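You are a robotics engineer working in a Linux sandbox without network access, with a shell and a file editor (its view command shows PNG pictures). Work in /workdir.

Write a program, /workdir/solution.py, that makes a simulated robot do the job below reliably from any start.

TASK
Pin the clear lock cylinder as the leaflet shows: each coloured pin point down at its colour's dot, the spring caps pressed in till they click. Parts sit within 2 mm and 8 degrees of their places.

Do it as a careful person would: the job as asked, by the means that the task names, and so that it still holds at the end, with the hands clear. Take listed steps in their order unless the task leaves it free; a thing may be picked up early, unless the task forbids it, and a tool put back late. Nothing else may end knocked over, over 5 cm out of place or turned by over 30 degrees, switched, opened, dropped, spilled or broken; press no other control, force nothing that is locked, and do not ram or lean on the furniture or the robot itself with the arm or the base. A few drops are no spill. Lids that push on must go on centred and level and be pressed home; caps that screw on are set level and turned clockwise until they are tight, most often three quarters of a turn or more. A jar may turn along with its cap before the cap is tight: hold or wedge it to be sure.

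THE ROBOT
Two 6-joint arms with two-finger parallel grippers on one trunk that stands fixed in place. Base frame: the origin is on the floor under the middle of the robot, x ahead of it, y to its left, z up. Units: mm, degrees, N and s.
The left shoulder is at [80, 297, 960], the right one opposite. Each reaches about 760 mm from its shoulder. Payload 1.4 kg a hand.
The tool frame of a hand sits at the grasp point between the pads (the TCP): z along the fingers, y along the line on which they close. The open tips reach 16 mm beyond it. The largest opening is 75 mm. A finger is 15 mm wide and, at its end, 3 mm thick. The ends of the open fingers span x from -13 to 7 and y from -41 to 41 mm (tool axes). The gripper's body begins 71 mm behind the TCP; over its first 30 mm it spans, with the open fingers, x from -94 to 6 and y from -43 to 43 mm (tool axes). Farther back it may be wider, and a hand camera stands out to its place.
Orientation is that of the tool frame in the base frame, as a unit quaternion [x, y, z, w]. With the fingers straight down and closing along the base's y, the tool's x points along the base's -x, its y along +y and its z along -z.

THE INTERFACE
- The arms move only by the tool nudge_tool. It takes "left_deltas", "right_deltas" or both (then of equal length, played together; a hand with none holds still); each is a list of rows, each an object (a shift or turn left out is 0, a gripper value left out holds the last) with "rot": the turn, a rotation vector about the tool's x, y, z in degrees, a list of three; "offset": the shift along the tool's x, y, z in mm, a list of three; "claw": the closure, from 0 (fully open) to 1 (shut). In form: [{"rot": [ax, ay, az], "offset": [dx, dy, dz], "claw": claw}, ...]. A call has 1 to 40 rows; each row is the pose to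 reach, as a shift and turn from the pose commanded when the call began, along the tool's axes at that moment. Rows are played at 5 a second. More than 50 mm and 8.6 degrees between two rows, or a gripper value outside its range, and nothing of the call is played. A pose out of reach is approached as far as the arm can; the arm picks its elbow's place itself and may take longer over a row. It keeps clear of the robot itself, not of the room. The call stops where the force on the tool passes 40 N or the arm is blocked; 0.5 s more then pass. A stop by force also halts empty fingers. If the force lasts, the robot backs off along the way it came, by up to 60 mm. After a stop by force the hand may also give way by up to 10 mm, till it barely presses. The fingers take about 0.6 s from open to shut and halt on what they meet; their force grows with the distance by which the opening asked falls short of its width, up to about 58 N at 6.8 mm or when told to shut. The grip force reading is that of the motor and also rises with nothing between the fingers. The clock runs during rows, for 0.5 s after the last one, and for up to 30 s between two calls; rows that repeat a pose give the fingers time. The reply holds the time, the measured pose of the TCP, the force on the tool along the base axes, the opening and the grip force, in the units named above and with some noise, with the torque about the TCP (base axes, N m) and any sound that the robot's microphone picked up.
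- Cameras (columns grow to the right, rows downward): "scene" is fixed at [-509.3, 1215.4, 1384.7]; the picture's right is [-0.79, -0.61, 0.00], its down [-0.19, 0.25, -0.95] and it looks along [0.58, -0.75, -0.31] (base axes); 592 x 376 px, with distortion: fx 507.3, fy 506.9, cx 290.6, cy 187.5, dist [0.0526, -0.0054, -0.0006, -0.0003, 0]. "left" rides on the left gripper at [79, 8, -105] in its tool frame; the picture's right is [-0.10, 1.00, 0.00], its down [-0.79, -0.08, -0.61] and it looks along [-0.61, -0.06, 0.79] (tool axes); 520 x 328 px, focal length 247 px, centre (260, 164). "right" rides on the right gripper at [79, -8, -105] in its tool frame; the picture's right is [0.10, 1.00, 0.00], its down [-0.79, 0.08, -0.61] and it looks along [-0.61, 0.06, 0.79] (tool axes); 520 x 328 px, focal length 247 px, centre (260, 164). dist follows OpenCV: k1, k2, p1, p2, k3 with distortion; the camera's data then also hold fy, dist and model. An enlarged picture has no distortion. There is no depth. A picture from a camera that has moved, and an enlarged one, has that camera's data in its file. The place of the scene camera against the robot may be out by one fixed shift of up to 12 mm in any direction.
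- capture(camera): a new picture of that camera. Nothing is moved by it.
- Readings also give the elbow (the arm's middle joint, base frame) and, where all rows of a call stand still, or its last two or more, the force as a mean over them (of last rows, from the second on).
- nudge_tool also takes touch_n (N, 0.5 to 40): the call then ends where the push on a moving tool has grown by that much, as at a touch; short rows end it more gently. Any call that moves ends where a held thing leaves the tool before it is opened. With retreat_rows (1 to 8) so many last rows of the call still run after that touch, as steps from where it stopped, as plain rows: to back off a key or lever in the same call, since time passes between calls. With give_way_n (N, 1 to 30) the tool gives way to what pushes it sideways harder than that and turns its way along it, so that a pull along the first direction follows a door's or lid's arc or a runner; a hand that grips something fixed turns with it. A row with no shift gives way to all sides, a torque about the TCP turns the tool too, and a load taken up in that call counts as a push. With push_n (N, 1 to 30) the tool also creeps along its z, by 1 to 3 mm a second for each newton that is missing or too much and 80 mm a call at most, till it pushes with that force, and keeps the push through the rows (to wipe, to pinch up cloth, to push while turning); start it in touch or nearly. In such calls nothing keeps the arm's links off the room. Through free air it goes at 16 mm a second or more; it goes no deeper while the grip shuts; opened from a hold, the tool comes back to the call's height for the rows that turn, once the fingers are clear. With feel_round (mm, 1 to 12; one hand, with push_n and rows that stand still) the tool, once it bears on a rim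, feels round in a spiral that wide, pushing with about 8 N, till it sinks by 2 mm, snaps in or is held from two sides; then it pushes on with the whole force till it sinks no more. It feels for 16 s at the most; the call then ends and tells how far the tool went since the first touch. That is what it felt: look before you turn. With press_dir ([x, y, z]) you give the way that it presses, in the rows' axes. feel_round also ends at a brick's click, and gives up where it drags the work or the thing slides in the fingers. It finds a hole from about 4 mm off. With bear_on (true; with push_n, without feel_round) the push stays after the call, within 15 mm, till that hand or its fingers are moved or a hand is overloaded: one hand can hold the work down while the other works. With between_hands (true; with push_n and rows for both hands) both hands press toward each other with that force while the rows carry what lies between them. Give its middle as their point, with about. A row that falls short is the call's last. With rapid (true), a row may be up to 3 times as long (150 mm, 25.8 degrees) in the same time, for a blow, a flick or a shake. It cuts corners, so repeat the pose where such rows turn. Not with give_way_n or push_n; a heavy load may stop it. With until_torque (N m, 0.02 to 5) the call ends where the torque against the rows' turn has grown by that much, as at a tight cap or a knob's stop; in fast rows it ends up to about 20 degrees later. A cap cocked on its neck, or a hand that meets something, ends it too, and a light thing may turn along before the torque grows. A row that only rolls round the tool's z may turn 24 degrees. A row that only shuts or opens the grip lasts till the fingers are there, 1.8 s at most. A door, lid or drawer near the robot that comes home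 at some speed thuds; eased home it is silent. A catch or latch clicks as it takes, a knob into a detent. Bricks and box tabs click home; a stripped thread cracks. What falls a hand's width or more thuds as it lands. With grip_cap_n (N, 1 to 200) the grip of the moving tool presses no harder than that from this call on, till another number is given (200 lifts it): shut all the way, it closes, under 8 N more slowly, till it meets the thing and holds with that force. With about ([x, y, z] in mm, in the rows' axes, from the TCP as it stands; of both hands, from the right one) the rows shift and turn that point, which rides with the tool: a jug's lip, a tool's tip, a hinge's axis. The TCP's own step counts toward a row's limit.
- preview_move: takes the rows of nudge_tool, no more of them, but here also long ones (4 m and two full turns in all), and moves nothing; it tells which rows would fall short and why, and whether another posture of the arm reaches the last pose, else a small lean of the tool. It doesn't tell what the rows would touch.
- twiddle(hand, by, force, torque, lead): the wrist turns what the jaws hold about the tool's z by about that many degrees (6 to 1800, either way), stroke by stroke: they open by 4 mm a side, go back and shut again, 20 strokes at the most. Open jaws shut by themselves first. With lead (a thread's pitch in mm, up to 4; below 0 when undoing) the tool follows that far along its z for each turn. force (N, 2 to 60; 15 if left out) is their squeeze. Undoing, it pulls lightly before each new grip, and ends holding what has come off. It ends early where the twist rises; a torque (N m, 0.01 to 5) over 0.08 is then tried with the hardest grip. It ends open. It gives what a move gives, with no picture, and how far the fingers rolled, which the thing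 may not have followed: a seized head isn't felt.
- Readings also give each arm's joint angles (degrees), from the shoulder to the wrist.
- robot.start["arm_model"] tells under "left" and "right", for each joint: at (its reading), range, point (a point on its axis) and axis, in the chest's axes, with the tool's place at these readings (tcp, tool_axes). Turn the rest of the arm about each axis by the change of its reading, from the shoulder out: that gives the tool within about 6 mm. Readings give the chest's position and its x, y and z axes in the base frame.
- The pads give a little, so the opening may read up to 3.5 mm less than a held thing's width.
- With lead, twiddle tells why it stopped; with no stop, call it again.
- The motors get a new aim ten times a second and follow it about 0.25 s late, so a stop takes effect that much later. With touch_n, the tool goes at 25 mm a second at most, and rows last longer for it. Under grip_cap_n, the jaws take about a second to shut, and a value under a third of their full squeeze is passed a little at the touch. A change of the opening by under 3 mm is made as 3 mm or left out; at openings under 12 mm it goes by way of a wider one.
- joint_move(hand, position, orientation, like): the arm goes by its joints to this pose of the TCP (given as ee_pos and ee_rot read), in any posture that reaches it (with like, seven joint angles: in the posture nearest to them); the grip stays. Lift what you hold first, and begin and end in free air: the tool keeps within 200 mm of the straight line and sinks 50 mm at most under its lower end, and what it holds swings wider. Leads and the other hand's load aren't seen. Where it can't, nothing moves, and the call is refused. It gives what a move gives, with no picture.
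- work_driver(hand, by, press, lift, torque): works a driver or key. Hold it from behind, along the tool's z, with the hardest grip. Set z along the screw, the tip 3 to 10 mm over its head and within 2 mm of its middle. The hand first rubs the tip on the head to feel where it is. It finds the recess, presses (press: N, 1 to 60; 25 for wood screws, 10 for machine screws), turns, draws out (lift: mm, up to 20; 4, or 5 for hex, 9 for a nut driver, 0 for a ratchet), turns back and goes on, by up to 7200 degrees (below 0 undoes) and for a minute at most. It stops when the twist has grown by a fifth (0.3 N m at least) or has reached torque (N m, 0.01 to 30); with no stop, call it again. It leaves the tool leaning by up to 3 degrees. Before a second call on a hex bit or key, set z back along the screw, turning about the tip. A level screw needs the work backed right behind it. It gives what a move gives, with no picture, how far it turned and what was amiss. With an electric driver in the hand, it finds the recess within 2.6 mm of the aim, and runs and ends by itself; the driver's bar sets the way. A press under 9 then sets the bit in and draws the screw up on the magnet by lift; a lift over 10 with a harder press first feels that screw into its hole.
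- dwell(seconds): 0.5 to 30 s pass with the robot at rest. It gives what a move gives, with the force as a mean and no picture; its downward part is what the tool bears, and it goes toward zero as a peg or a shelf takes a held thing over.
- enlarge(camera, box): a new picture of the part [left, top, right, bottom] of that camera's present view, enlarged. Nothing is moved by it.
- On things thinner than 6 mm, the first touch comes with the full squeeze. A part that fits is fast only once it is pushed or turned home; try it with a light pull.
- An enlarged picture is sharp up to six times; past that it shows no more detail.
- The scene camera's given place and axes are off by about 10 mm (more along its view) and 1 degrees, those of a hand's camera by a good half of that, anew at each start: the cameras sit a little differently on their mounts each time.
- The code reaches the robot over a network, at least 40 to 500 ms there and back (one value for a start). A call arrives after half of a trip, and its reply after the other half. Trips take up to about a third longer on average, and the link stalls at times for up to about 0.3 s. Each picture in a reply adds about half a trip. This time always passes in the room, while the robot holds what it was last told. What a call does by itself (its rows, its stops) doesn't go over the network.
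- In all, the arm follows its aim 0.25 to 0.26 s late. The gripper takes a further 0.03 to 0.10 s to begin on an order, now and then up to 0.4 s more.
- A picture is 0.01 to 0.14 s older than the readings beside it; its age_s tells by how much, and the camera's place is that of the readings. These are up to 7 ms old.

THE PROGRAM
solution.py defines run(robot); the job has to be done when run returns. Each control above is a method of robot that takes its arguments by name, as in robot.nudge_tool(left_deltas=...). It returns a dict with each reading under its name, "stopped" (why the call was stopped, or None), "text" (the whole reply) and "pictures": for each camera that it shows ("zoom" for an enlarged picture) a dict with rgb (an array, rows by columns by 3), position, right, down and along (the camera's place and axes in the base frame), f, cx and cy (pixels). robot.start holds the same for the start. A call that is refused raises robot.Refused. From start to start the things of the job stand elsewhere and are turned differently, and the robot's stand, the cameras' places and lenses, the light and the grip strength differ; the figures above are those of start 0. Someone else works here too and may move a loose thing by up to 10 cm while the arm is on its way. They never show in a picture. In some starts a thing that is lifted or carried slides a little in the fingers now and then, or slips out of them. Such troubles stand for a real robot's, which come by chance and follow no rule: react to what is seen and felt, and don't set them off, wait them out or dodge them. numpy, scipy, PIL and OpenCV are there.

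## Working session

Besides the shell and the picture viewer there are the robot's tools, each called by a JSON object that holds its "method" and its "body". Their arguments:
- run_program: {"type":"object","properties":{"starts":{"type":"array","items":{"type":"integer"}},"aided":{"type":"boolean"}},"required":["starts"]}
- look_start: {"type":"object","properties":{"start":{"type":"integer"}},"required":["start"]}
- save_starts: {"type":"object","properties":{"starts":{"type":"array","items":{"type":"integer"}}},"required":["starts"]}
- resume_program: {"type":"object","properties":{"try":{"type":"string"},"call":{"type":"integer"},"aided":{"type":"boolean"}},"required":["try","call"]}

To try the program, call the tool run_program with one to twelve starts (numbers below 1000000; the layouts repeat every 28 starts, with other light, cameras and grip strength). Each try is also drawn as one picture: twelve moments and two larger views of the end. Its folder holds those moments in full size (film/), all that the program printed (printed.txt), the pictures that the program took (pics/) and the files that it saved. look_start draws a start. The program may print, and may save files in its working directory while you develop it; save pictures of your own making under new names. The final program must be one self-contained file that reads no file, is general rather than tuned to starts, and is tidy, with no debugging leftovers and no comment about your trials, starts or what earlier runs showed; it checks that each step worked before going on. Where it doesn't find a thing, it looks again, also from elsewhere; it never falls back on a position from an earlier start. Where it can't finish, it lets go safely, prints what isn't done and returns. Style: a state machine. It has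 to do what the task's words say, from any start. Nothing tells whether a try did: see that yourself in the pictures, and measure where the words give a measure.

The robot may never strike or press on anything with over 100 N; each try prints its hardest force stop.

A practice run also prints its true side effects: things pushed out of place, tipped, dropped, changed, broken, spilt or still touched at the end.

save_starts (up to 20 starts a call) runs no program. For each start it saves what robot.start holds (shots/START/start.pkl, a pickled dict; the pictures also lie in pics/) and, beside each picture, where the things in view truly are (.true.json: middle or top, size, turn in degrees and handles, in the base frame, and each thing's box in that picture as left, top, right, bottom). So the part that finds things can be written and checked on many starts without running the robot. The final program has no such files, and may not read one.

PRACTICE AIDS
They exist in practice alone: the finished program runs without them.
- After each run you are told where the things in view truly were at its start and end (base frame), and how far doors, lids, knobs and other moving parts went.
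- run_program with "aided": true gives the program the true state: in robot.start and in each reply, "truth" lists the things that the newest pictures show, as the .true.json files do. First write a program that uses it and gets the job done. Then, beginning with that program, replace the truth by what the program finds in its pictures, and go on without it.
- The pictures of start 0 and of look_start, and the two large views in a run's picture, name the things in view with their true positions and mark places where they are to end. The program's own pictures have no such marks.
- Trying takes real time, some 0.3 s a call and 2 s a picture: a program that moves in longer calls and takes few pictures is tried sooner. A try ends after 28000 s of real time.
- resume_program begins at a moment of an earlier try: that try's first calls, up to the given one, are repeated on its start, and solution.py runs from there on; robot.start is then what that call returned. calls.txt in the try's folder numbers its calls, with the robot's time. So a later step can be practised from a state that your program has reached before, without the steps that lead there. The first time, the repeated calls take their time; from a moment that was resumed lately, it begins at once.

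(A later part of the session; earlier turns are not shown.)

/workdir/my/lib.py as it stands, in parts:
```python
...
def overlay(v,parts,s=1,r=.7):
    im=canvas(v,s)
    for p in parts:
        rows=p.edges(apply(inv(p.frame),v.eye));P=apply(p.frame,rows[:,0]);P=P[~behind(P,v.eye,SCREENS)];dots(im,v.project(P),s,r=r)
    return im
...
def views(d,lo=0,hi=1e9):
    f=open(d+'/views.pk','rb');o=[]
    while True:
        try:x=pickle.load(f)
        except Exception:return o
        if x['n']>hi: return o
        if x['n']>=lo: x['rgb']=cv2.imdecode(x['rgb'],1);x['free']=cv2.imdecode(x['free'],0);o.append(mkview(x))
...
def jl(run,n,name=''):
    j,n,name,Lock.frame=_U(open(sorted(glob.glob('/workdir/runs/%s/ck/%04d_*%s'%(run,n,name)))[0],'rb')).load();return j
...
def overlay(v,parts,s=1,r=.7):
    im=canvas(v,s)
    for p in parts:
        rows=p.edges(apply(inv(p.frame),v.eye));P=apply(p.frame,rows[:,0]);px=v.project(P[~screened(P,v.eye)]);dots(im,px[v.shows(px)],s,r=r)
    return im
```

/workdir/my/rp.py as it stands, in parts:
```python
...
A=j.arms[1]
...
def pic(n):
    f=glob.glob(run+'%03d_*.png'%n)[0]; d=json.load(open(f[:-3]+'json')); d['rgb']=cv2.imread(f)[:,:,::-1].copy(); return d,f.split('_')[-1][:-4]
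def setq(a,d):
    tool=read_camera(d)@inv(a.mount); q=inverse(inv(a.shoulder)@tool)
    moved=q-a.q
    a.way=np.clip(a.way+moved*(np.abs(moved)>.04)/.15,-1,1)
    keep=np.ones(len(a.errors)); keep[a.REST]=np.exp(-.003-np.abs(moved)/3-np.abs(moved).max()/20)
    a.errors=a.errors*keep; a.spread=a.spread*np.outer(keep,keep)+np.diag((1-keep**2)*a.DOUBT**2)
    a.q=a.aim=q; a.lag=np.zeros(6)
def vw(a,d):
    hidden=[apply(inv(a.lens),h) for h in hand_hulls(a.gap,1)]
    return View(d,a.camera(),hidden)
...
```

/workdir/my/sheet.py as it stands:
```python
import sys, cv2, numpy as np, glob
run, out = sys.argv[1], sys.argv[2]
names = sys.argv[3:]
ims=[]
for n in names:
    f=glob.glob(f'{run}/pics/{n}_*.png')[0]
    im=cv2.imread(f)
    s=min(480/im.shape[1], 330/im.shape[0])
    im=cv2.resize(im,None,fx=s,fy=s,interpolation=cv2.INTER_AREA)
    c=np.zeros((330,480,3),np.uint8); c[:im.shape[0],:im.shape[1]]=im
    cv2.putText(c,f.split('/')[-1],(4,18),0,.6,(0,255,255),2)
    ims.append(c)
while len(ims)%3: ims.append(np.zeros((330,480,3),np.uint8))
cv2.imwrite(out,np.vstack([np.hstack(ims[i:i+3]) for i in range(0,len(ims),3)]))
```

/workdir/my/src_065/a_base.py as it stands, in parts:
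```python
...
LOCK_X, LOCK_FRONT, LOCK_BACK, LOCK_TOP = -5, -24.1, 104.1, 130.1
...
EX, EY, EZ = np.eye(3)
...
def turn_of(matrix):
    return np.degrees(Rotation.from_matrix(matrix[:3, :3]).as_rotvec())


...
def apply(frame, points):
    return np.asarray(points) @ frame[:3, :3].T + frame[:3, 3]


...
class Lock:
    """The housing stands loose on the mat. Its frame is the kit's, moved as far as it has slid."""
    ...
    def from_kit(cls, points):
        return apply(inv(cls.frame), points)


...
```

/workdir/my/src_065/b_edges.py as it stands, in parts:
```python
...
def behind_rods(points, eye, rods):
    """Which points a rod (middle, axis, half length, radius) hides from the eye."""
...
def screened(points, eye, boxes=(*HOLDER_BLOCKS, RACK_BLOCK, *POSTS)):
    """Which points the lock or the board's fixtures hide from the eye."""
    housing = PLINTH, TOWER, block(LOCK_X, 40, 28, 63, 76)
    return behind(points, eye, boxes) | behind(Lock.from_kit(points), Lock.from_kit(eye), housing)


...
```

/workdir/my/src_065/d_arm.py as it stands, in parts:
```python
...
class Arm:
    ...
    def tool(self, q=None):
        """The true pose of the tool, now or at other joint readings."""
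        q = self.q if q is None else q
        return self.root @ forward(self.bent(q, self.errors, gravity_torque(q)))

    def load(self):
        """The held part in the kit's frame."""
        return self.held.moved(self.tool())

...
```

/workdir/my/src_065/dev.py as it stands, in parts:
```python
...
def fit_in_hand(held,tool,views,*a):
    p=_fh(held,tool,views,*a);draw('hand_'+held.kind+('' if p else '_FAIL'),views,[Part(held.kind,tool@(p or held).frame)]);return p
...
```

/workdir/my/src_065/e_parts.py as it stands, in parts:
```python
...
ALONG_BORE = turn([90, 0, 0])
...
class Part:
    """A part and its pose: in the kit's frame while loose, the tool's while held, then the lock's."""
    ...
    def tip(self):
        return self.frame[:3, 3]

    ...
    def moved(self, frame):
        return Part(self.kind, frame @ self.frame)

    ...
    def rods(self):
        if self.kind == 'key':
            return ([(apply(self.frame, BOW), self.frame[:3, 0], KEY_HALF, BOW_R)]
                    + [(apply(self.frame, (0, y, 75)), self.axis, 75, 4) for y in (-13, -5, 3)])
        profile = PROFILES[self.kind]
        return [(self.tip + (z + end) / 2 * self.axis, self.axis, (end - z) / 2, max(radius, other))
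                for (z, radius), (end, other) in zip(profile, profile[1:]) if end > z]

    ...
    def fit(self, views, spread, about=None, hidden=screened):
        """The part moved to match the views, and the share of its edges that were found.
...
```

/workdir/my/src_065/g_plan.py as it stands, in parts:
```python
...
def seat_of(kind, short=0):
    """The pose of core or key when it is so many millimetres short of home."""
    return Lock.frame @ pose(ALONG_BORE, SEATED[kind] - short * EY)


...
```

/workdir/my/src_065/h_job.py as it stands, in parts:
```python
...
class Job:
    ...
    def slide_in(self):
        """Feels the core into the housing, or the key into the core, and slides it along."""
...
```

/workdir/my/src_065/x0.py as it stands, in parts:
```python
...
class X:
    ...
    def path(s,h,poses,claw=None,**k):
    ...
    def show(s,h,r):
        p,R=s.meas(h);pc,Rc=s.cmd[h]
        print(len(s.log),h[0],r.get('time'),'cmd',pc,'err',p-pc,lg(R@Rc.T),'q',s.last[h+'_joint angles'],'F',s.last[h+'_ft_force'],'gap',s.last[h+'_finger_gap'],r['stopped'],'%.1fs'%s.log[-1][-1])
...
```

View /workdir/my/a.png

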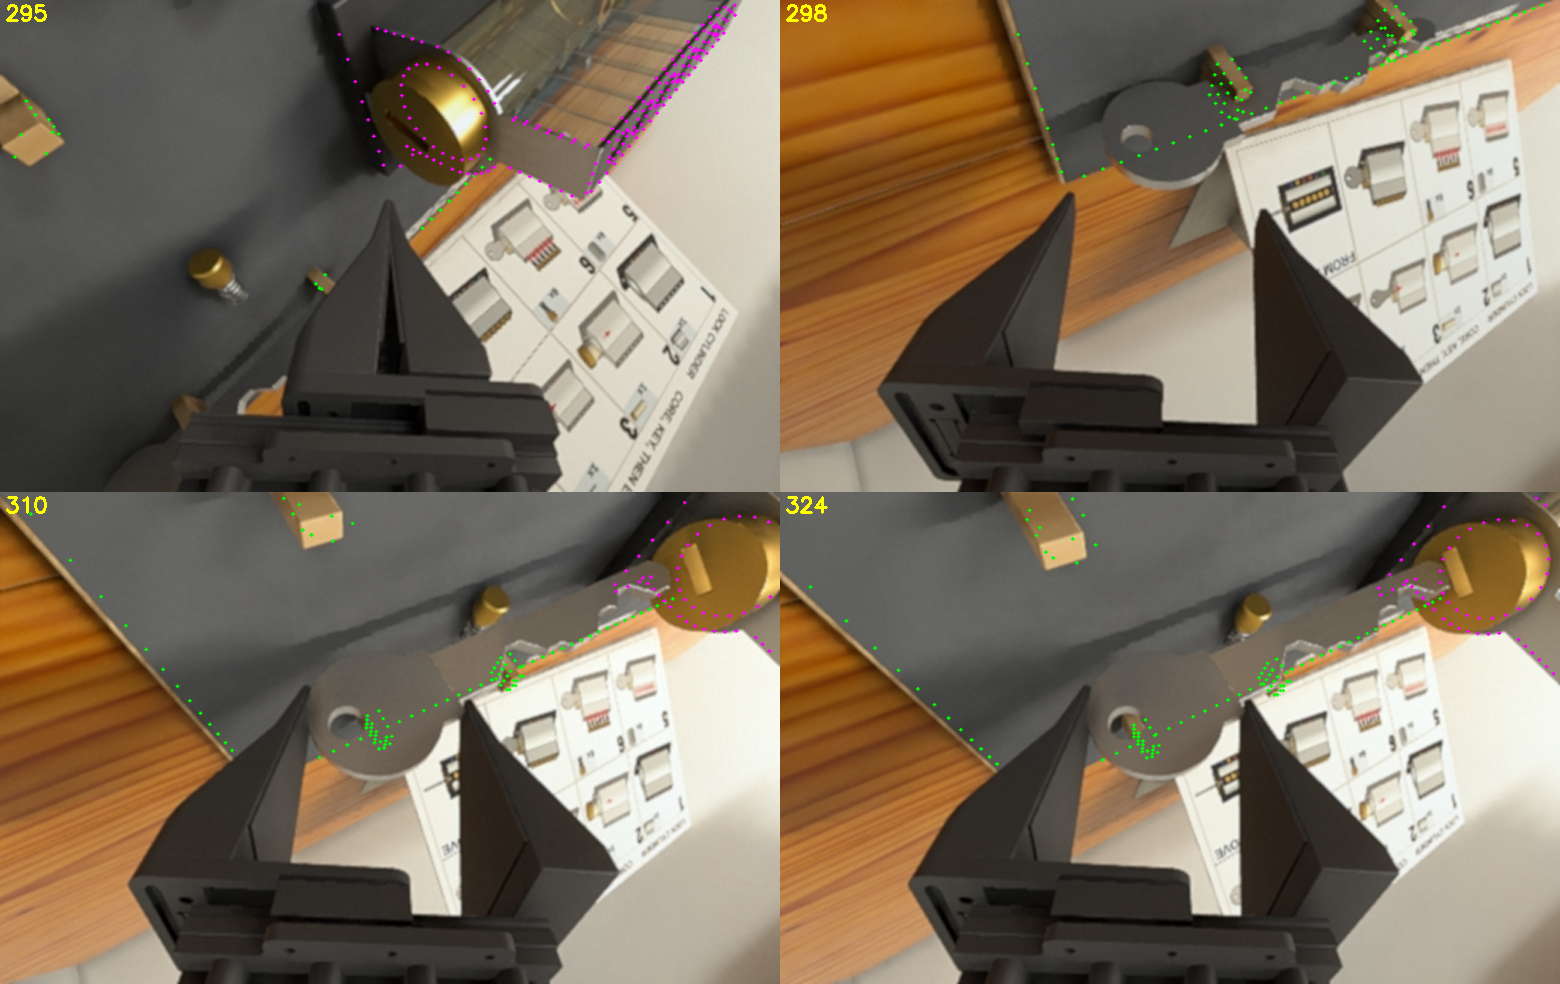

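```bash
cd /workdir; export OMP_NUM_THREADS=1 OPENBLAS_NUM_THREADS=1; sed -n 1,135p src/g_plan.py; sed -n 183,262p src/g_plan.py; sed -n '/^#210 == carry/,/^#237/p' runs/066_start3046/out.txt | cut -c1-170
```

```text
# ---------------------------------------------------------------- choosing grips and viewpoints

Grip = collections.namedtuple('Grip', 'frame width cost deeper', defaults=[0])      # deeper: mm pressed down
Stand = collections.namedtuple('Stand', 'cost tool gap')
Plan = collections.namedtuple('Plan', 'cost arm grip pick site')
EASY, HOPELESS = 14, 70                     # costs of plans


def pinch(axes, on_part, on_pads):
    """The tool's pose that brings a point between the pads to a point of the part."""
    return pose(axes, np.subtract(on_part, axes @ on_pads))


def core_grips():
    for tilt, lean in itertools.product(range(0, 60, 10), range(-40, 41, 8)):
        for way, z, width, cost in ((90, 140, 56, 5), (90, 144, 56, 7), (90, 104, 49.4, 0),
                                    (90, 85, 49.4, 0), (-90, 75, 49.4, 0)):
            yield Grip(pinch(ALONG_BORE.T @ attitude(way, tilt, lean), z * EZ, (-3, 0, 2)), width,
                       cost + abs(tilt - 35) / 20 + abs(lean) / 20)


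def key_grips():
    """Aslant over the bow, one finger on the key's shoulder; a fallen key any way, by the very fingertips."""
    shoulder = np.array([0, 12.3, KEY_SHOULDER])
    for slant, tilt, shallow in itertools.product((30, 35, 40), range(15, 55, 5), range(4)):
        axes = ALONG_BORE.T @ attitude(0, tilt, slant)
        width = (shoulder - BOW) @ axes[:, 1] + BOW_R
        yield Grip(pinch(axes, shoulder, (-1, width / 2, 9 + shallow)), width, 2 + 2 * shallow + abs(tilt - 25) / 20)
    beyond = norm(shoulder - BOW) - BOW_R
    for slant, tilt in itertools.product((27.6, -27.6, 152.4, -152.4), range(-180, 180, 5)):
        axes, width = ALONG_BORE.T @ attitude(0, tilt, slant), 2 * BOW_R + beyond
        middle = BOW - beyond / 2 * np.sign(axes[2, 1]) * axes[:, 1]
        for on_pads, cost, deeper in (((0, 0, 9.5), 8, 0), ((3.6, 0, 15), 10, 3)):
            tool = pinch(axes, middle, on_pads)
            balls = carried(tool @ pose(at=deeper * EZ), hand_balls(width + 10))
            if (norm(balls[:, :3] - np.clip(balls[:, :3], *KEY_BLADE)) - balls[:, 3]).min() > 1.5:
                yield Grip(tool, width, cost, deeper)


def small_grips(kind):
    """Across the upper end, from end to end, and for a cap also by its spring."""
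    top, width = PROFILES[kind][-1][0], 2 * PROFILES[kind][-2][1]
    ways = [(tilt, 0, top - down, 0, width, (5 - min(down, 5))**2 / 5 + abs(tilt - 25) / 25)
            for tilt in range(-110, 151, 5) for down in (1, 3, 5, 8)[:4 - (kind == 'cap')]]
    ways += [(0, lean, top / 2, aside, top, 3 + abs(aside)) for lean in (-90, 90) for aside in (0, -4, 4)]
    if kind == 'cap':
        ways += [(side * tilt, 0, z, 0, 10.2, 2) for side in (-1, 1) for tilt in (70, 90, 110) for z in (7, 12)]
    for (tilt, lean, z, aside, across, cost), shallow in itertools.product(ways, (0, 2, 4)):
        yield Grip(pinch(attitude(0, tilt, lean), z * EZ, (1, aside, 9 + shallow)), across, cost + shallow)
    if kind != 'cap':
        # A leaning hand reaches farthest, but its upper finger needs a deep hold.
        for tilt, side, lean, down in itertools.product(range(30, 61, 5), (-1, 1), (20, 30, 35, 40), (4, 6)):
            yield Grip(pinch(attitude(0, tilt, side * lean), (top - down) * EZ, (1, 0, 9)), width + 4,
                       lean / 2 + 2 * (6 - down))


@functools.cache
def grips(kind):
    """The ways to hold a part, as tool poses in its frame."""
    return list(core_grips() if kind == 'core' else key_grips() if kind == 'key' else small_grips(kind))


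@functools.cache
def settled_grips(kind):
    """The same ways, as they are once the pads have turned the part square."""
    return [grip._replace(frame=inv(squared(Part(kind, inv(grip.frame))).frame)) for grip in grips(kind)]


SPINS = np.array([pose(turn([0, 0, a])) for a in range(0, 360, 10)])


class Site:
    """Where a part is taken or let go: its poses there (one will do), and the way in and out."""

    def __init__(self, name, frames, approach, costs=0, hole=None):
        self.name, self.frames, self.approach = name, np.array(frames), np.array(approach)
        self.costs, self.hole = np.array(costs), hole
        self.stands = {}

    def tools(self, arm, holds):
        """The tool's poses, and what they cost, for each of a stack of holds on the part."""
        tools, costs = self.frames @ holds[:, None], self.costs
        if self.name == 'hole':
            sink = sink_of(holds)[:, None]
            tools[..., 2, 3] -= sink
            costs = costs + np.where(sink > 5, (10 - sink)**2 / 3, np.inf)
        return tools, costs + posture_cost(arm, tools, self.approach)

    def stand(self, arm, grip, rods):
        """The best pose and opening of the hand here, for one grip."""
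        key = arm, grip.frame.tobytes()
        if key not in self.stands:
            (tools,), (costs,) = self.tools(arm, grip.frame[None])
            self.stands[key] = best_stand(tools, costs, self.approach, grip.width, rods)
        return self.stands[key]

    def release(self, arm, grip, rods):
        """The stand for letting go; a little above the mat where the fingertips would touch it first."""
        for height in (0, 2, 4, 7, 12) if self.name == 'mat' else (0,):
            raised = Site(self.name, shifted(self.frames, height * EZ), self.approach, self.costs)
            stand = raised.stand(arm, grip, rods)
            if stand.tool is not None:
                return stand
        raise Trouble(f'the {arm.held.kind} cannot be put in place as it is held')


def mouth_of(hole):
    """The mouth of a chamber or, counting on from those, of a hole in the caps' rack."""
    if hole < len(CHAMBERS):
        return Lock.to_kit((LOCK_X, CHAMBERS[hole], LOCK_TOP))
    return np.array([*RACK[hole - len(CHAMBERS)], RACK_Z], float)


def seat_of(kind, short=0):
    """The pose of core or key when it is so many millimetres short of home."""
    return Lock.frame @ pose(ALONG_BORE, SEATED[kind] - short * EY)


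def hole_site(hole):
    return Site('hole', shifted(SPINS, mouth_of(hole)), 24 * EZ, hole=hole)


def bore_site(kind):
    """Core and key are carried in only so far; the fingers push them the rest of the way."""
    shorts = dict(core=(50, 68), key=(6, 14))[kind]
    return Site('bore', [seat_of(kind, short) for short in shorts],
                (TRAVEL[kind] + 14 - shorts[0]) * seat_of(kind)[:3, 2], (0, 1))


def site_of(part):
    """The place where a part is; a driver may be taken by either end."""
    if not part.small:
        return Site('mat', [part.frame], 45 * EZ)
    ways = [part] + [part.reversed()] * (part.kind == 'driver')
    return Site('mat', np.vstack([way.frame @ SPINS for way in ways]), 30 * EZ)
def reach_of(grip):
    """How far a small part that stands upright reaches below the fingers."""
    balls = carried(grip, hand_balls(0)[:16])
    return (balls[..., 2] - balls[..., 3]).min(-1)


def sink_of(grip):
    """How deep into a hole the part is taken before it is let go."""
    return np.minimum(reach_of(grip) - 1.5, 10)


def posture_cost(arm, tools, approach):
    """For a stack of poses, each reached by a straight approach: infinite where out of reach."""
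    body = hand_balls(0)[-24:]
    lowest = (tools[..., 2, :3] @ body[:, :3].T - body[:, 3]).min(-1) + tools[..., 2, 3]
    cost = np.where((lowest > -1) & (joint_room(arm.solve(backed(tools, approach[2]))) > 0), 0, np.inf)
    for share in (0, 1):
        q = arm.solve(shifted(tools, share * approach))
        room = np.minimum(joint_room(q), np.nan_to_num(q[..., 2] - 22) / 2)
        cost = cost + np.where(room > 3, np.maximum(14 - room, 0)**2 / 30
                               + (q[..., 0] / 62)**8 + (q[..., 4] / 40)**2 + (q[..., 5] / 90)**2, np.inf)
    for tool in arm.shunned:
        alike = np.interp((tools * tool)[..., :3, :3].sum((-1, -2)), (2.7, 3), (0, 1))
        cost = cost + 10 * alike * (norm((tools - tool)[..., :3, 3]) < 45)
    return cost


def backed(tools, height):
    """Poses drawn back upward in the pads' own plane, so that the fingers clear what is between them."""
    tools = tools.copy()
    tools[..., :3, 3] += height * unit(EZ - tools[..., 2:3, 1] * tools[..., :3, 1])
    return tools


def opened(tools, by):
    """Poses raised so that the lower finger, opened by so much, is no lower than when shut."""
    tools = tools.copy()
    tools[..., 2, 3] += by / 2 * np.abs(tools[..., 2, 1])
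    return tools


def best_stand(tools, costs, approach, width, rods):
    """The cheapest of the tool's poses once crowding is counted, with the opening to use.

    What lies right under the fingertips crowds them less than what stands beside them.
    """
    hopeful = np.argsort(costs)[:min(40, np.isfinite(costs).sum())]
    best = Stand(np.inf, None, None)
    for spare, extra in ((10, 0), (6, 3)) if width else ((0, 0),):
        if len(hopeful) and costs.min() + extra < best.cost:
            gap, there = min(width + spare, FULL_GAP), opened(tools[hopeful], spare * (width < 45))
            sweep = np.array([shifted(there, share * approach) for share in (0, .3, 1)]
                             + [backed(there, height) for height in (3, .4 * approach[2], approach[2])])
            lowest, *others = clearance(carried(sweep, hand_balls(gap)), rods, far=6)
            room = np.min([np.maximum(lowest, 2.5 * lowest), *others], 0)
            total = costs[hopeful] + extra + np.interp(room, (-.81, -.8, .5, 1.5, 3, 5), (1e9, 40, 13, 6, 2, 0))
            if total.min() < min(best.cost, 1e3):
                best = Stand(total.min(), tools[hopeful[total.argmin()]], gap)
    return best


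def best_plan(arms, kind, source, target, rods, limit):
    """The cheapest way to take a part from site to site, if there is one under the limit."""
    def postures(site, ways):
        holds = np.array([grip.frame for grip in ways])
        return np.array([site.tools(arm, holds)[1].min(1, initial=np.inf) for arm in arms])

    taken, settled, best = grips(kind), settled_grips(kind), None
    first, second = postures(source, taken), postures(target, settled)
    least = first + second + [grip.cost for grip in taken]
    for which, k in zip(*np.unravel_index(np.argsort(least, None), least.shape)):
        if least[which, k] >= limit - .5:
            break
        arm, grip = arms[which], taken[k]
        pick = source.stand(arm, grip, rods)
        if grip.cost + pick.cost + second[which, k] < limit:
            cost = grip.cost + pick.cost + target.stand(arm, settled[k], rods).cost
            if cost < limit:
                best, limit = Plan(cost, arm, grip, pick, target), cost
    return best
#210 == carry t=398
#212   loc right OK 0.76 [0.2 0.2 0.2] lock [-0.   0.   0.1]
#214   fit 0.75 (0.75 1) key(15.5,60.0,39.1 [ -10.1 -144.1  -40.6]) d [ 1.4 -0.2  3. ] [-0.8 -0.2 -1.4]
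#214 == slide_in t=401
#218     trim tip [ -4.7 -45.2  59.6] [ 0.1 -0.1  0.3] F [0.7, -0.6, -1.3] gap 61.5
#219     glide tip [ -3.8 -41.9  59.5] [-0.  -0.2  0.1] F [1.7, -3.0, -1.5] gap 61.5
#220     lean tip [ -4.1 -41.4  57.6] [-0.6 -0.2 -0.3] F [0.2, -2.5, -1.9] gap 61.5
#221     lean tip [ -3.9 -41.3  57.8] [-0.7 -0.3 -0.3] F [-1.5, -1.5, -1.4] gap 61.5
#222     lean tip [ -3.8 -41.3  58. ] [-0.7 -0.3 -0.3] F [0.6, -1.9, -1.8] gap 61.5
#223     lean tip [ -6.6 -31.8  64.2] [ 0.9 -0.1  0.4] F [1.7, -1.5, -1.1] gap 61.5
#224     glide tip [ -8.  -16.8  64.4] [1.3 0.3 0.5] F [1.1, -1.6, -1.7] gap 61.5
#225     glide tip [-8.2  4.7 64.6] [1.5 0.5 0.8] F [3.1, -0.9, -1.2] gap 61.5
#226     glide tip [-7.5 30.5 60.2] [0.7 0.5 0.6] F [0.9, -0.6, -0.7] gap 61.5
#227     glide tip [-8.  54.6 60.7] [0.7 0.3 0.6] F [3.4, -1.1, -1.9] gap 61.5
#228     glide tip [-7.8 78.2 60.4] [0.6 0.2 0.7] F [2.7, -1.5, -1.5] gap 61.5
#229     glide tip [-7.4 89.4 61.2] [0.7 0.3 0.5] F [1.1, 0.0, -2.2] gap 61.5
#230     glide tip [-7.4 89.4 61.2] [0.7 0.3 0.5] F [1.5, -0.4, -1.9] gap 61.5
#231     grip pad [ -5.6 -78.6  54.4] F [0.6, -2.0, -0.2] gap 73.4
#232     glide pad [ -32.2 -101.2   94.6] miss [-1.4 -2.1 -0.1  0.5  0.1 -0.2] F [2.3, -0.1, -1.9] gap 73.4
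#232 == push_home t=442
#233     grip pad [ -34.4 -100.8   93.7] F [2.4, 1.2, -0.4] gap 0.0
#235     glide pad [  -8.  -104.6   48.2] miss [ 2.1 -2.5  1.9 -0.1 -0.5 -0. ] F [-3.2, -1.2, 0.8] gap 0.0
#236     lean pad [  -8.9 -104.3   47.4] F [-5.1, -0.6, 0.1] gap 0.0
#237     glide pad [  -8.3 -116.1   46.8] miss [-0.6 -3.3  0.6  0.   0.2 -0.1] F [3.3, 0.6, 0.2] gap 0.0
```

```bash
cd /workdir; export OMP_NUM_THREADS=1 OPENBLAS_NUM_THREADS=1; cat > my/rp3.py <<'EOF'
__name__='x'
exec(open('/workdir/my/rp.py').read())
names=sorted(int(os.path.basename(f).split('_')[0]) for f in glob.glob(run+'*_right.png'))
for n in names:
    if n<290: continue
    d,_=pic(n); setq(A,d); print(n,apply(A.tool(),(0,0,12)).round().astype(int),A.q.round().astype(int),end=' | ')
EOF
python3 my/rp3.py | tail -1 | tr '|' '\n' | awk 'NR%3==1' | head -60; python3 my/sheet.py runs/065_start3046 my/v1.png 338 351 365 378 410 448 479 518 1015 1134 1244 1380
```

```text
295 [ -3 -79  77] [-8 44 93 29 42 25] 
 324 [  -5 -219   53] [-22  43  96  24  39  -7] 
 363 [  -5 -218   53] [-23  43  96  24  40  -7] 
 394 [  -4 -219   53] [-22  43  96  24  39  -7] 
 433 [  -3 -218   54] [-22  43  96  24  39  -7] 
 464 [  -5 -218   53] [-22  42  96  23  39  -7] 
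 502 [  -3 -217   54] [-22  40 101  16  40  -5] 
 534 [  -4 -218   55] [-23  40 101  17  40  -5] 
 573 [  -4 -217   54] [-23  39 104  13  40  -4] 
 604 [  -5 -218   54] [-23  40 103  13  40  -4] 
 654 [  -5 -212   53] [-23  38 110   4  40  -1] 
 679 [ 85 -46  74] [ 3 52 70 32 21 15] 
 723 [  -6 -213   53] [-21  45  90  32  38 -11] 
 774 [  -6 -212   52] [-21  45  90  32  38 -10] 
 798 [  -3 -227   52] [-22  46  87  34  37 -11] 
 843 [  -4 -210   52] [-21  42  96  24  39  -9] 
 877 [ -32 -261   77] [-20  22 126  -6   7  33] 
 911 [  -6 -213   53] [-21  45  90  32  38 -10] 
 959 [  -5 -209   52] [-21  40 101  17  39  -6] 
 985 [ -43 -282   74] [-26  26 116   9  15  26] 
 1027 [  -4 -212   54] [-21  44  91  31  38 -10] 
 1076 [  -3 -210   53] [-21  43  96  24  39  -8] 
 1100 [  -2 -227   54] [-22  46  88  34  36 -11] 
 1147 [  -2 -211   53] [-21  44  91  30  37  -9] 
 1186 [ -26 -270   79] [-24  26 117   4  13  28] 
 1227 [  -7 -213   53] [-21  43  94  27  39  -9] 
 1275 [   5 -208   53] [-20  45  91  29  39 -11] 
 1304 [ -11 -229   75] [-19  31 106  19  12  39] 
 1345 [  12 -201   52] [-18  58  63  58  36 -16] 
 1393 [  12 -201   53] [-19  51  78  42  37 -12] 
```

View /workdir/my/v1.png

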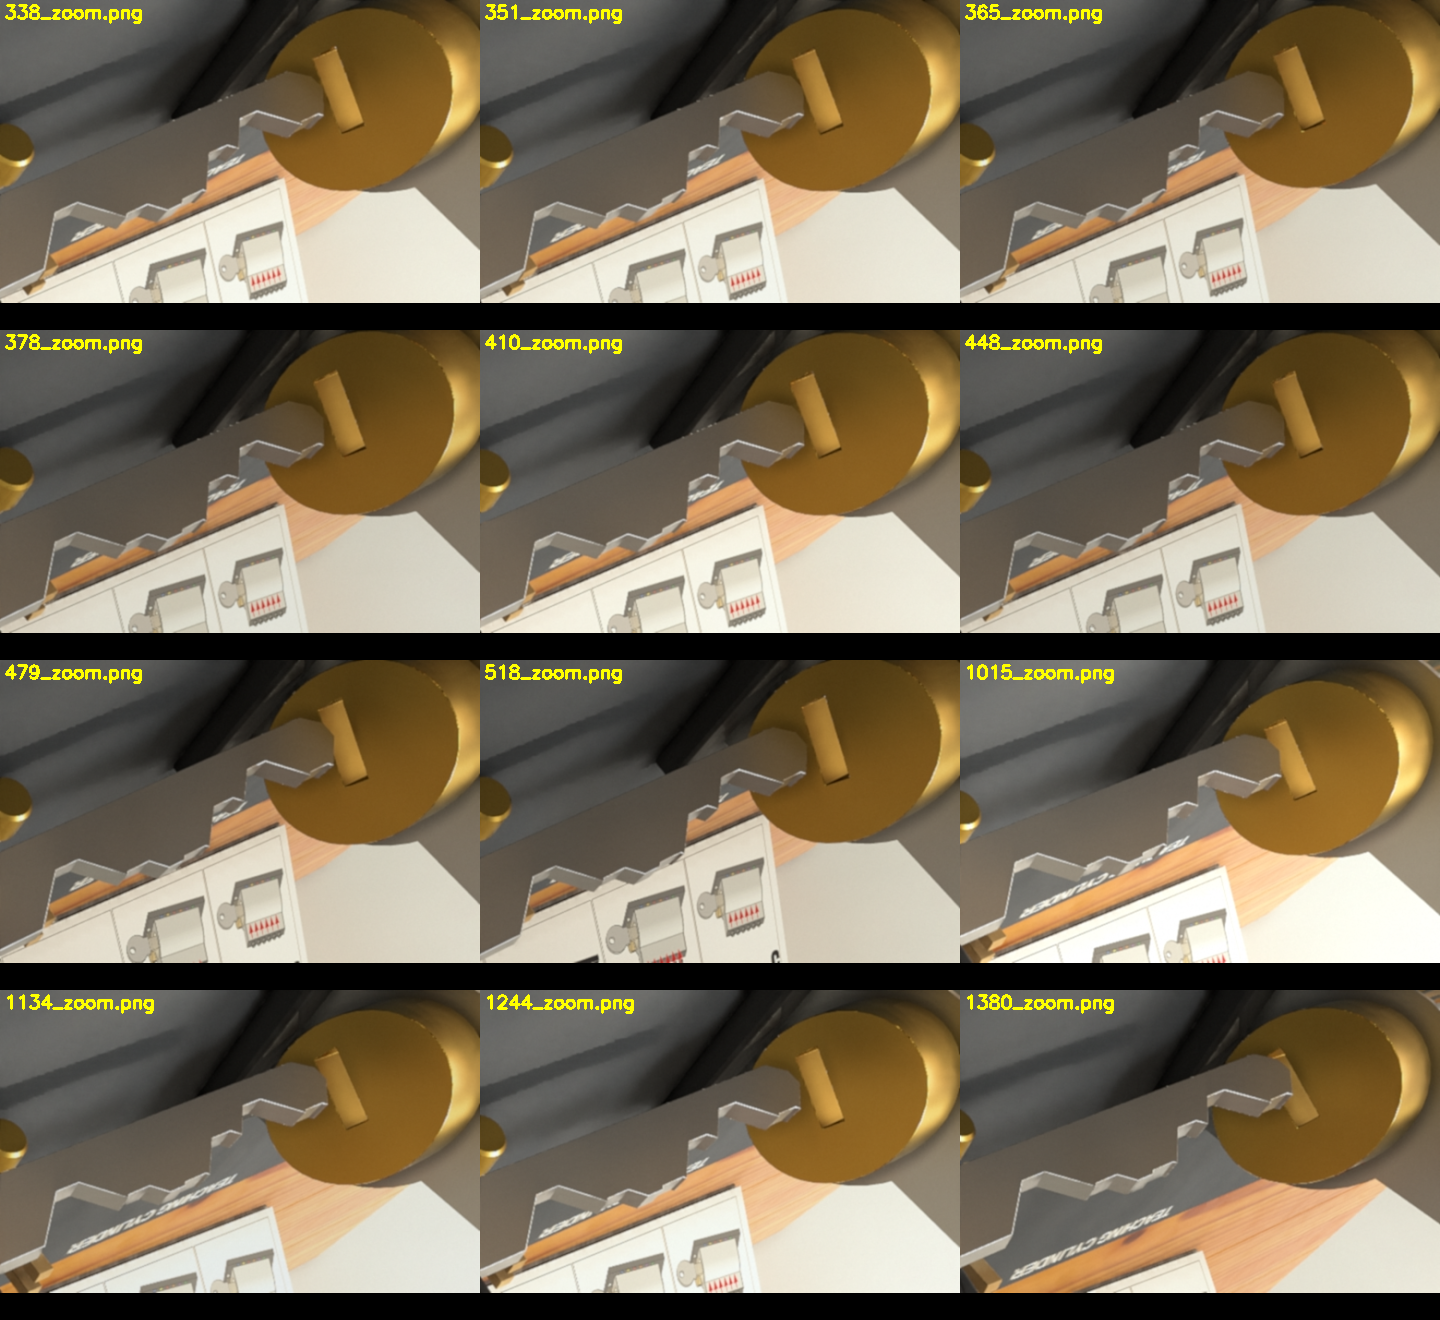

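```bash
cd /workdir; export OMP_NUM_THREADS=1 OPENBLAS_NUM_THREADS=1; cat > my/rp4.py <<'EOF'
__name__='x'
exec(open('/workdir/my/rp.py').read())
# 066: belief against core fit
j6=jl('066_start3046',214,'slide_in'); a=j6.arms[1]; V=views('/workdir/runs/066_start3046',212,214)
core=Part('core',seat_of('core'))
def hid(key): return lambda P,eye: screened(P,eye)|behind_rods(P,eye,key.rods())|(Lock.from_kit(P)[:,1]>LOCK_FRONT-1)
key=a.load()
c,s=core.fit(V,np.diag([2,2,2,.2,.2,2])**2,about=146*EZ,hidden=hid(key))
print('066 core off',(apply(c.frame,146*EZ)-apply(core.frame,146*EZ)).round(1),s,'key tip',key.tip)
held=a.held; A=a
ims=[overlay(V[-1],[c,key],1.4)]
allp=sorted(int(os.path.basename(f).split('_')[0]) for f in glob.glob(run+'*.png'))
names=sorted(int(os.path.basename(f).split('_')[0]) for f in glob.glob(run+'*_right.png'))
for n in [n for n in names if 305<n<480]:
    i=allp.index(n); ds=[pic(k)[0] for k in allp[i:i+3]]; setq(A,ds[0]); A.gap=61.5
    V=[vw(A,d) for d in ds]
    held=fit_in_hand(held,A.tool(),V[1:]) or held
    key=held.moved(A.tool())
    c,s=core.fit(V,np.diag([2,2,2,.2,.2,2])**2,about=146*EZ,hidden=hid(key))
    off=apply(c.frame,146*EZ)-apply(core.frame,146*EZ)
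    print(n,'core off',off.round(1),'%.2f'%s,'key tip',key.tip.round(1),'rel',(key.tip-off).round(1),turn_of(key.frame[:3,:3]@ALONG_BORE.T).round(1))
    if n in(310,324,394): ims+=[overlay(V[2],[c,key],1.4)]
    if n in(324,): ims+=[overlay(V[1],[c,key],1.4),overlay(V[0],[c,key],1.4)]
show(ims,2)
EOF
python3 my/rp4.py | tail -20
cat > my/kb.py <<'EOF'
import glob,re,os,numpy as np
rows=[]
for f in sorted(glob.glob('/workdir/runs/0[4-6]*_start*/out.txt')):
    t=open(f).read()
    for m in re.finditer(r'fit [^\n]*key\([^\n]*\n#\d+ == slide_in[^\n]*\n(.*?)(?=\n#\d+ ==|\nSetback)',t,re.S):
        b=m.group(1)
        tips=[(k,np.array(v.split(),float)) for k,v in re.findall(r'(trim|glide|lean) tip \[([^\]]*)\]',b)]
        ins=[p for k,p in tips if -25<p[1]<40]
        lock=re.findall(r'lock \[([^\]]*)\]',t[:m.end()])[-1].split()
        if ins: rows.append((os.path.basename(os.path.dirname(f)),np.mean(ins,0)[0]+5-float(lock[0]),np.mean(ins,0)[2]-58.8,sum(k=='lean' and p[1]<-36 for k,p in tips),b.count('loc ')))
        else: print('never in',f)
for r in rows: print('%s x %.1f z %.1f feels %d regauge %d'%r)
x=np.array([r[1] for r in rows]);print(len(x),x.mean(),x.std())
EOF
python3 my/kb.py
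```

```text
[[   1.      0.      0.   -450.85]
 [   0.      1.      0.   -145.43]
 [   0.      0.      1.    221.77]
 [   0.      0.      0.      1.  ]]
066 core off [ 0.9  1.4 -0.8] 0.8402021486799681 key tip [ -3.11 -58.25  55.75]
310 core off [ 1.8  1.6 -1.8] 0.60 key tip [ -4.  -58.5  54.9] rel [ -5.8 -60.1  56.7] [-1.   0.3  0.4]
324 core off [ 1.7 -0.3 -1.6] 0.67 key tip [ -5.7 -51.1  58. ] rel [ -7.3 -50.8  59.6] [0.3 0.5 0.2]
336 core off [ 1.7  0.5 -1.4] 0.64 key tip [ -5.7 -51.1  58.2] rel [ -7.4 -51.6  59.6] [0.3 0.3 0.3]
349 core off [ 2.   0.4 -1.4] 0.70 key tip [ -5.6 -51.   58.3] rel [ -7.6 -51.4  59.6] [0.4 0.4 0.3]
363 core off [ 1.2  2.8 -1.4] 0.60 key tip [ -6.2 -49.9  58.9] rel [ -7.3 -52.7  60.3] [0.6 0.4 0.3]
376 core off [ 1.8  1.5 -1.4] 0.59 key tip [ -4.6 -51.   59.6] rel [ -6.4 -52.5  61. ] [0.4 0.1 0.3]
380 core off [ 1.7  2.8 -1.3] 0.58 key tip [ -5.7 -62.1  57.6] rel [ -7.4 -64.9  58.8] [ 0.3 -0.1  0.3]
394 core off [ 2.   0.7 -1.1] 0.65 key tip [ -5.2 -51.6  58.7] rel [ -7.3 -52.3  59.9] [0.5 0.4 0.1]
408 core off [ 1.8  0.9 -1.4] 0.63 key tip [ -5.5 -51.   60.2] rel [ -7.3 -51.8  61.6] [0.5 0.2 0.2]
422 core off [ 1.7  0.8 -1.2] 0.66 key tip [ -5.1 -51.   58.5] rel [ -6.7 -51.8  59.7] [0.3 0.3 0.1]
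433 core off [ 2.   0.4 -1.5] 0.64 key tip [ -5.1 -50.5  59.3] rel [ -7.  -50.9  60.8] [0.5 0.2 0.5]
446 core off [ 1.6  2.7 -1.6] 0.60 key tip [ -5.7 -49.7  59.9] rel [ -7.3 -52.4  61.4] [0.6 0.2 0.5]
450 core off [ 2.1  3.8 -1.6] 0.56 key tip [ -5.3 -62.5  57.2] rel [ -7.5 -66.3  58.8] [0.2 0.2 0.1]
464 core off [ 1.8  1.2 -1.1] 0.67 key tip [ -8.3 -50.5  59.3] rel [-10.1 -51.7  60.3] [0.5 1.7 1.1]
477 core off [ 2.2  1.4 -1.8] 0.66 key tip [ -7.5 -50.3  58.1] rel [ -9.6 -51.7  59.9] [0.4 1.8 1.5]
041_start141 x -2.5 z 4.7 feels 0 regauge 0
041_start153 x -1.5 z 4.0 feels 0 regauge 0
041_start155 x -2.1 z 4.5 feels 4 regauge 1
041_start157 x -1.4 z 4.3 feels 0 regauge 0
041_start159 x -2.5 z 4.6 feels 0 regauge 0
041_start160 x -2.2 z 4.8 feels 0 regauge 0
041_start162 x -1.4 z 5.0 feels 0 regauge 0
041_start163 x -0.3 z 4.2 feels 1 regauge 0
041_start164 x -1.9 z 4.7 feels 0 regauge 0
041_start166 x -1.5 z 4.8 feels 0 regauge 0
043_start1018 x -0.7 z 4.0 feels 0 regauge 0
044_start1020 x -2.0 z 3.9 feels 0 regauge 0
044_start1022 x -1.6 z 4.9 feels 0 regauge 0
044_start1024 x -1.4 z 3.8 feels 0 regauge 0
044_start1026 x -3.9 z 4.7 feels 2 regauge 0
044_start1029 x -3.2 z 5.3 feels 2 regauge 0
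044_start1033 x -1.4 z 4.3 feels 0 regauge 0
044_start1035 x -0.8 z 4.5 feels 0 regauge 0
044_start1039 x -2.0 z 4.3 feels 0 regauge 0
044_start1046 x -1.5 z 4.5 feels 0 regauge 0
045_start1008 x -1.3 z 4.6 feels 0 regauge 0
045_start1020 x -2.0 z 4.5 feels 0 regauge 0
045_start1029 x -1.7 z 4.4 feels 4 regauge 1
049_start2025 x -1.0 z 4.8 feels 0 regauge 0
056_start2025 x -2.9 z 3.8 feels 0 regauge 0
066_start3046 x -2.9 z 4.3 feels 3 regauge 0
26 -1.8282051282051284 0.8043520675181423
```

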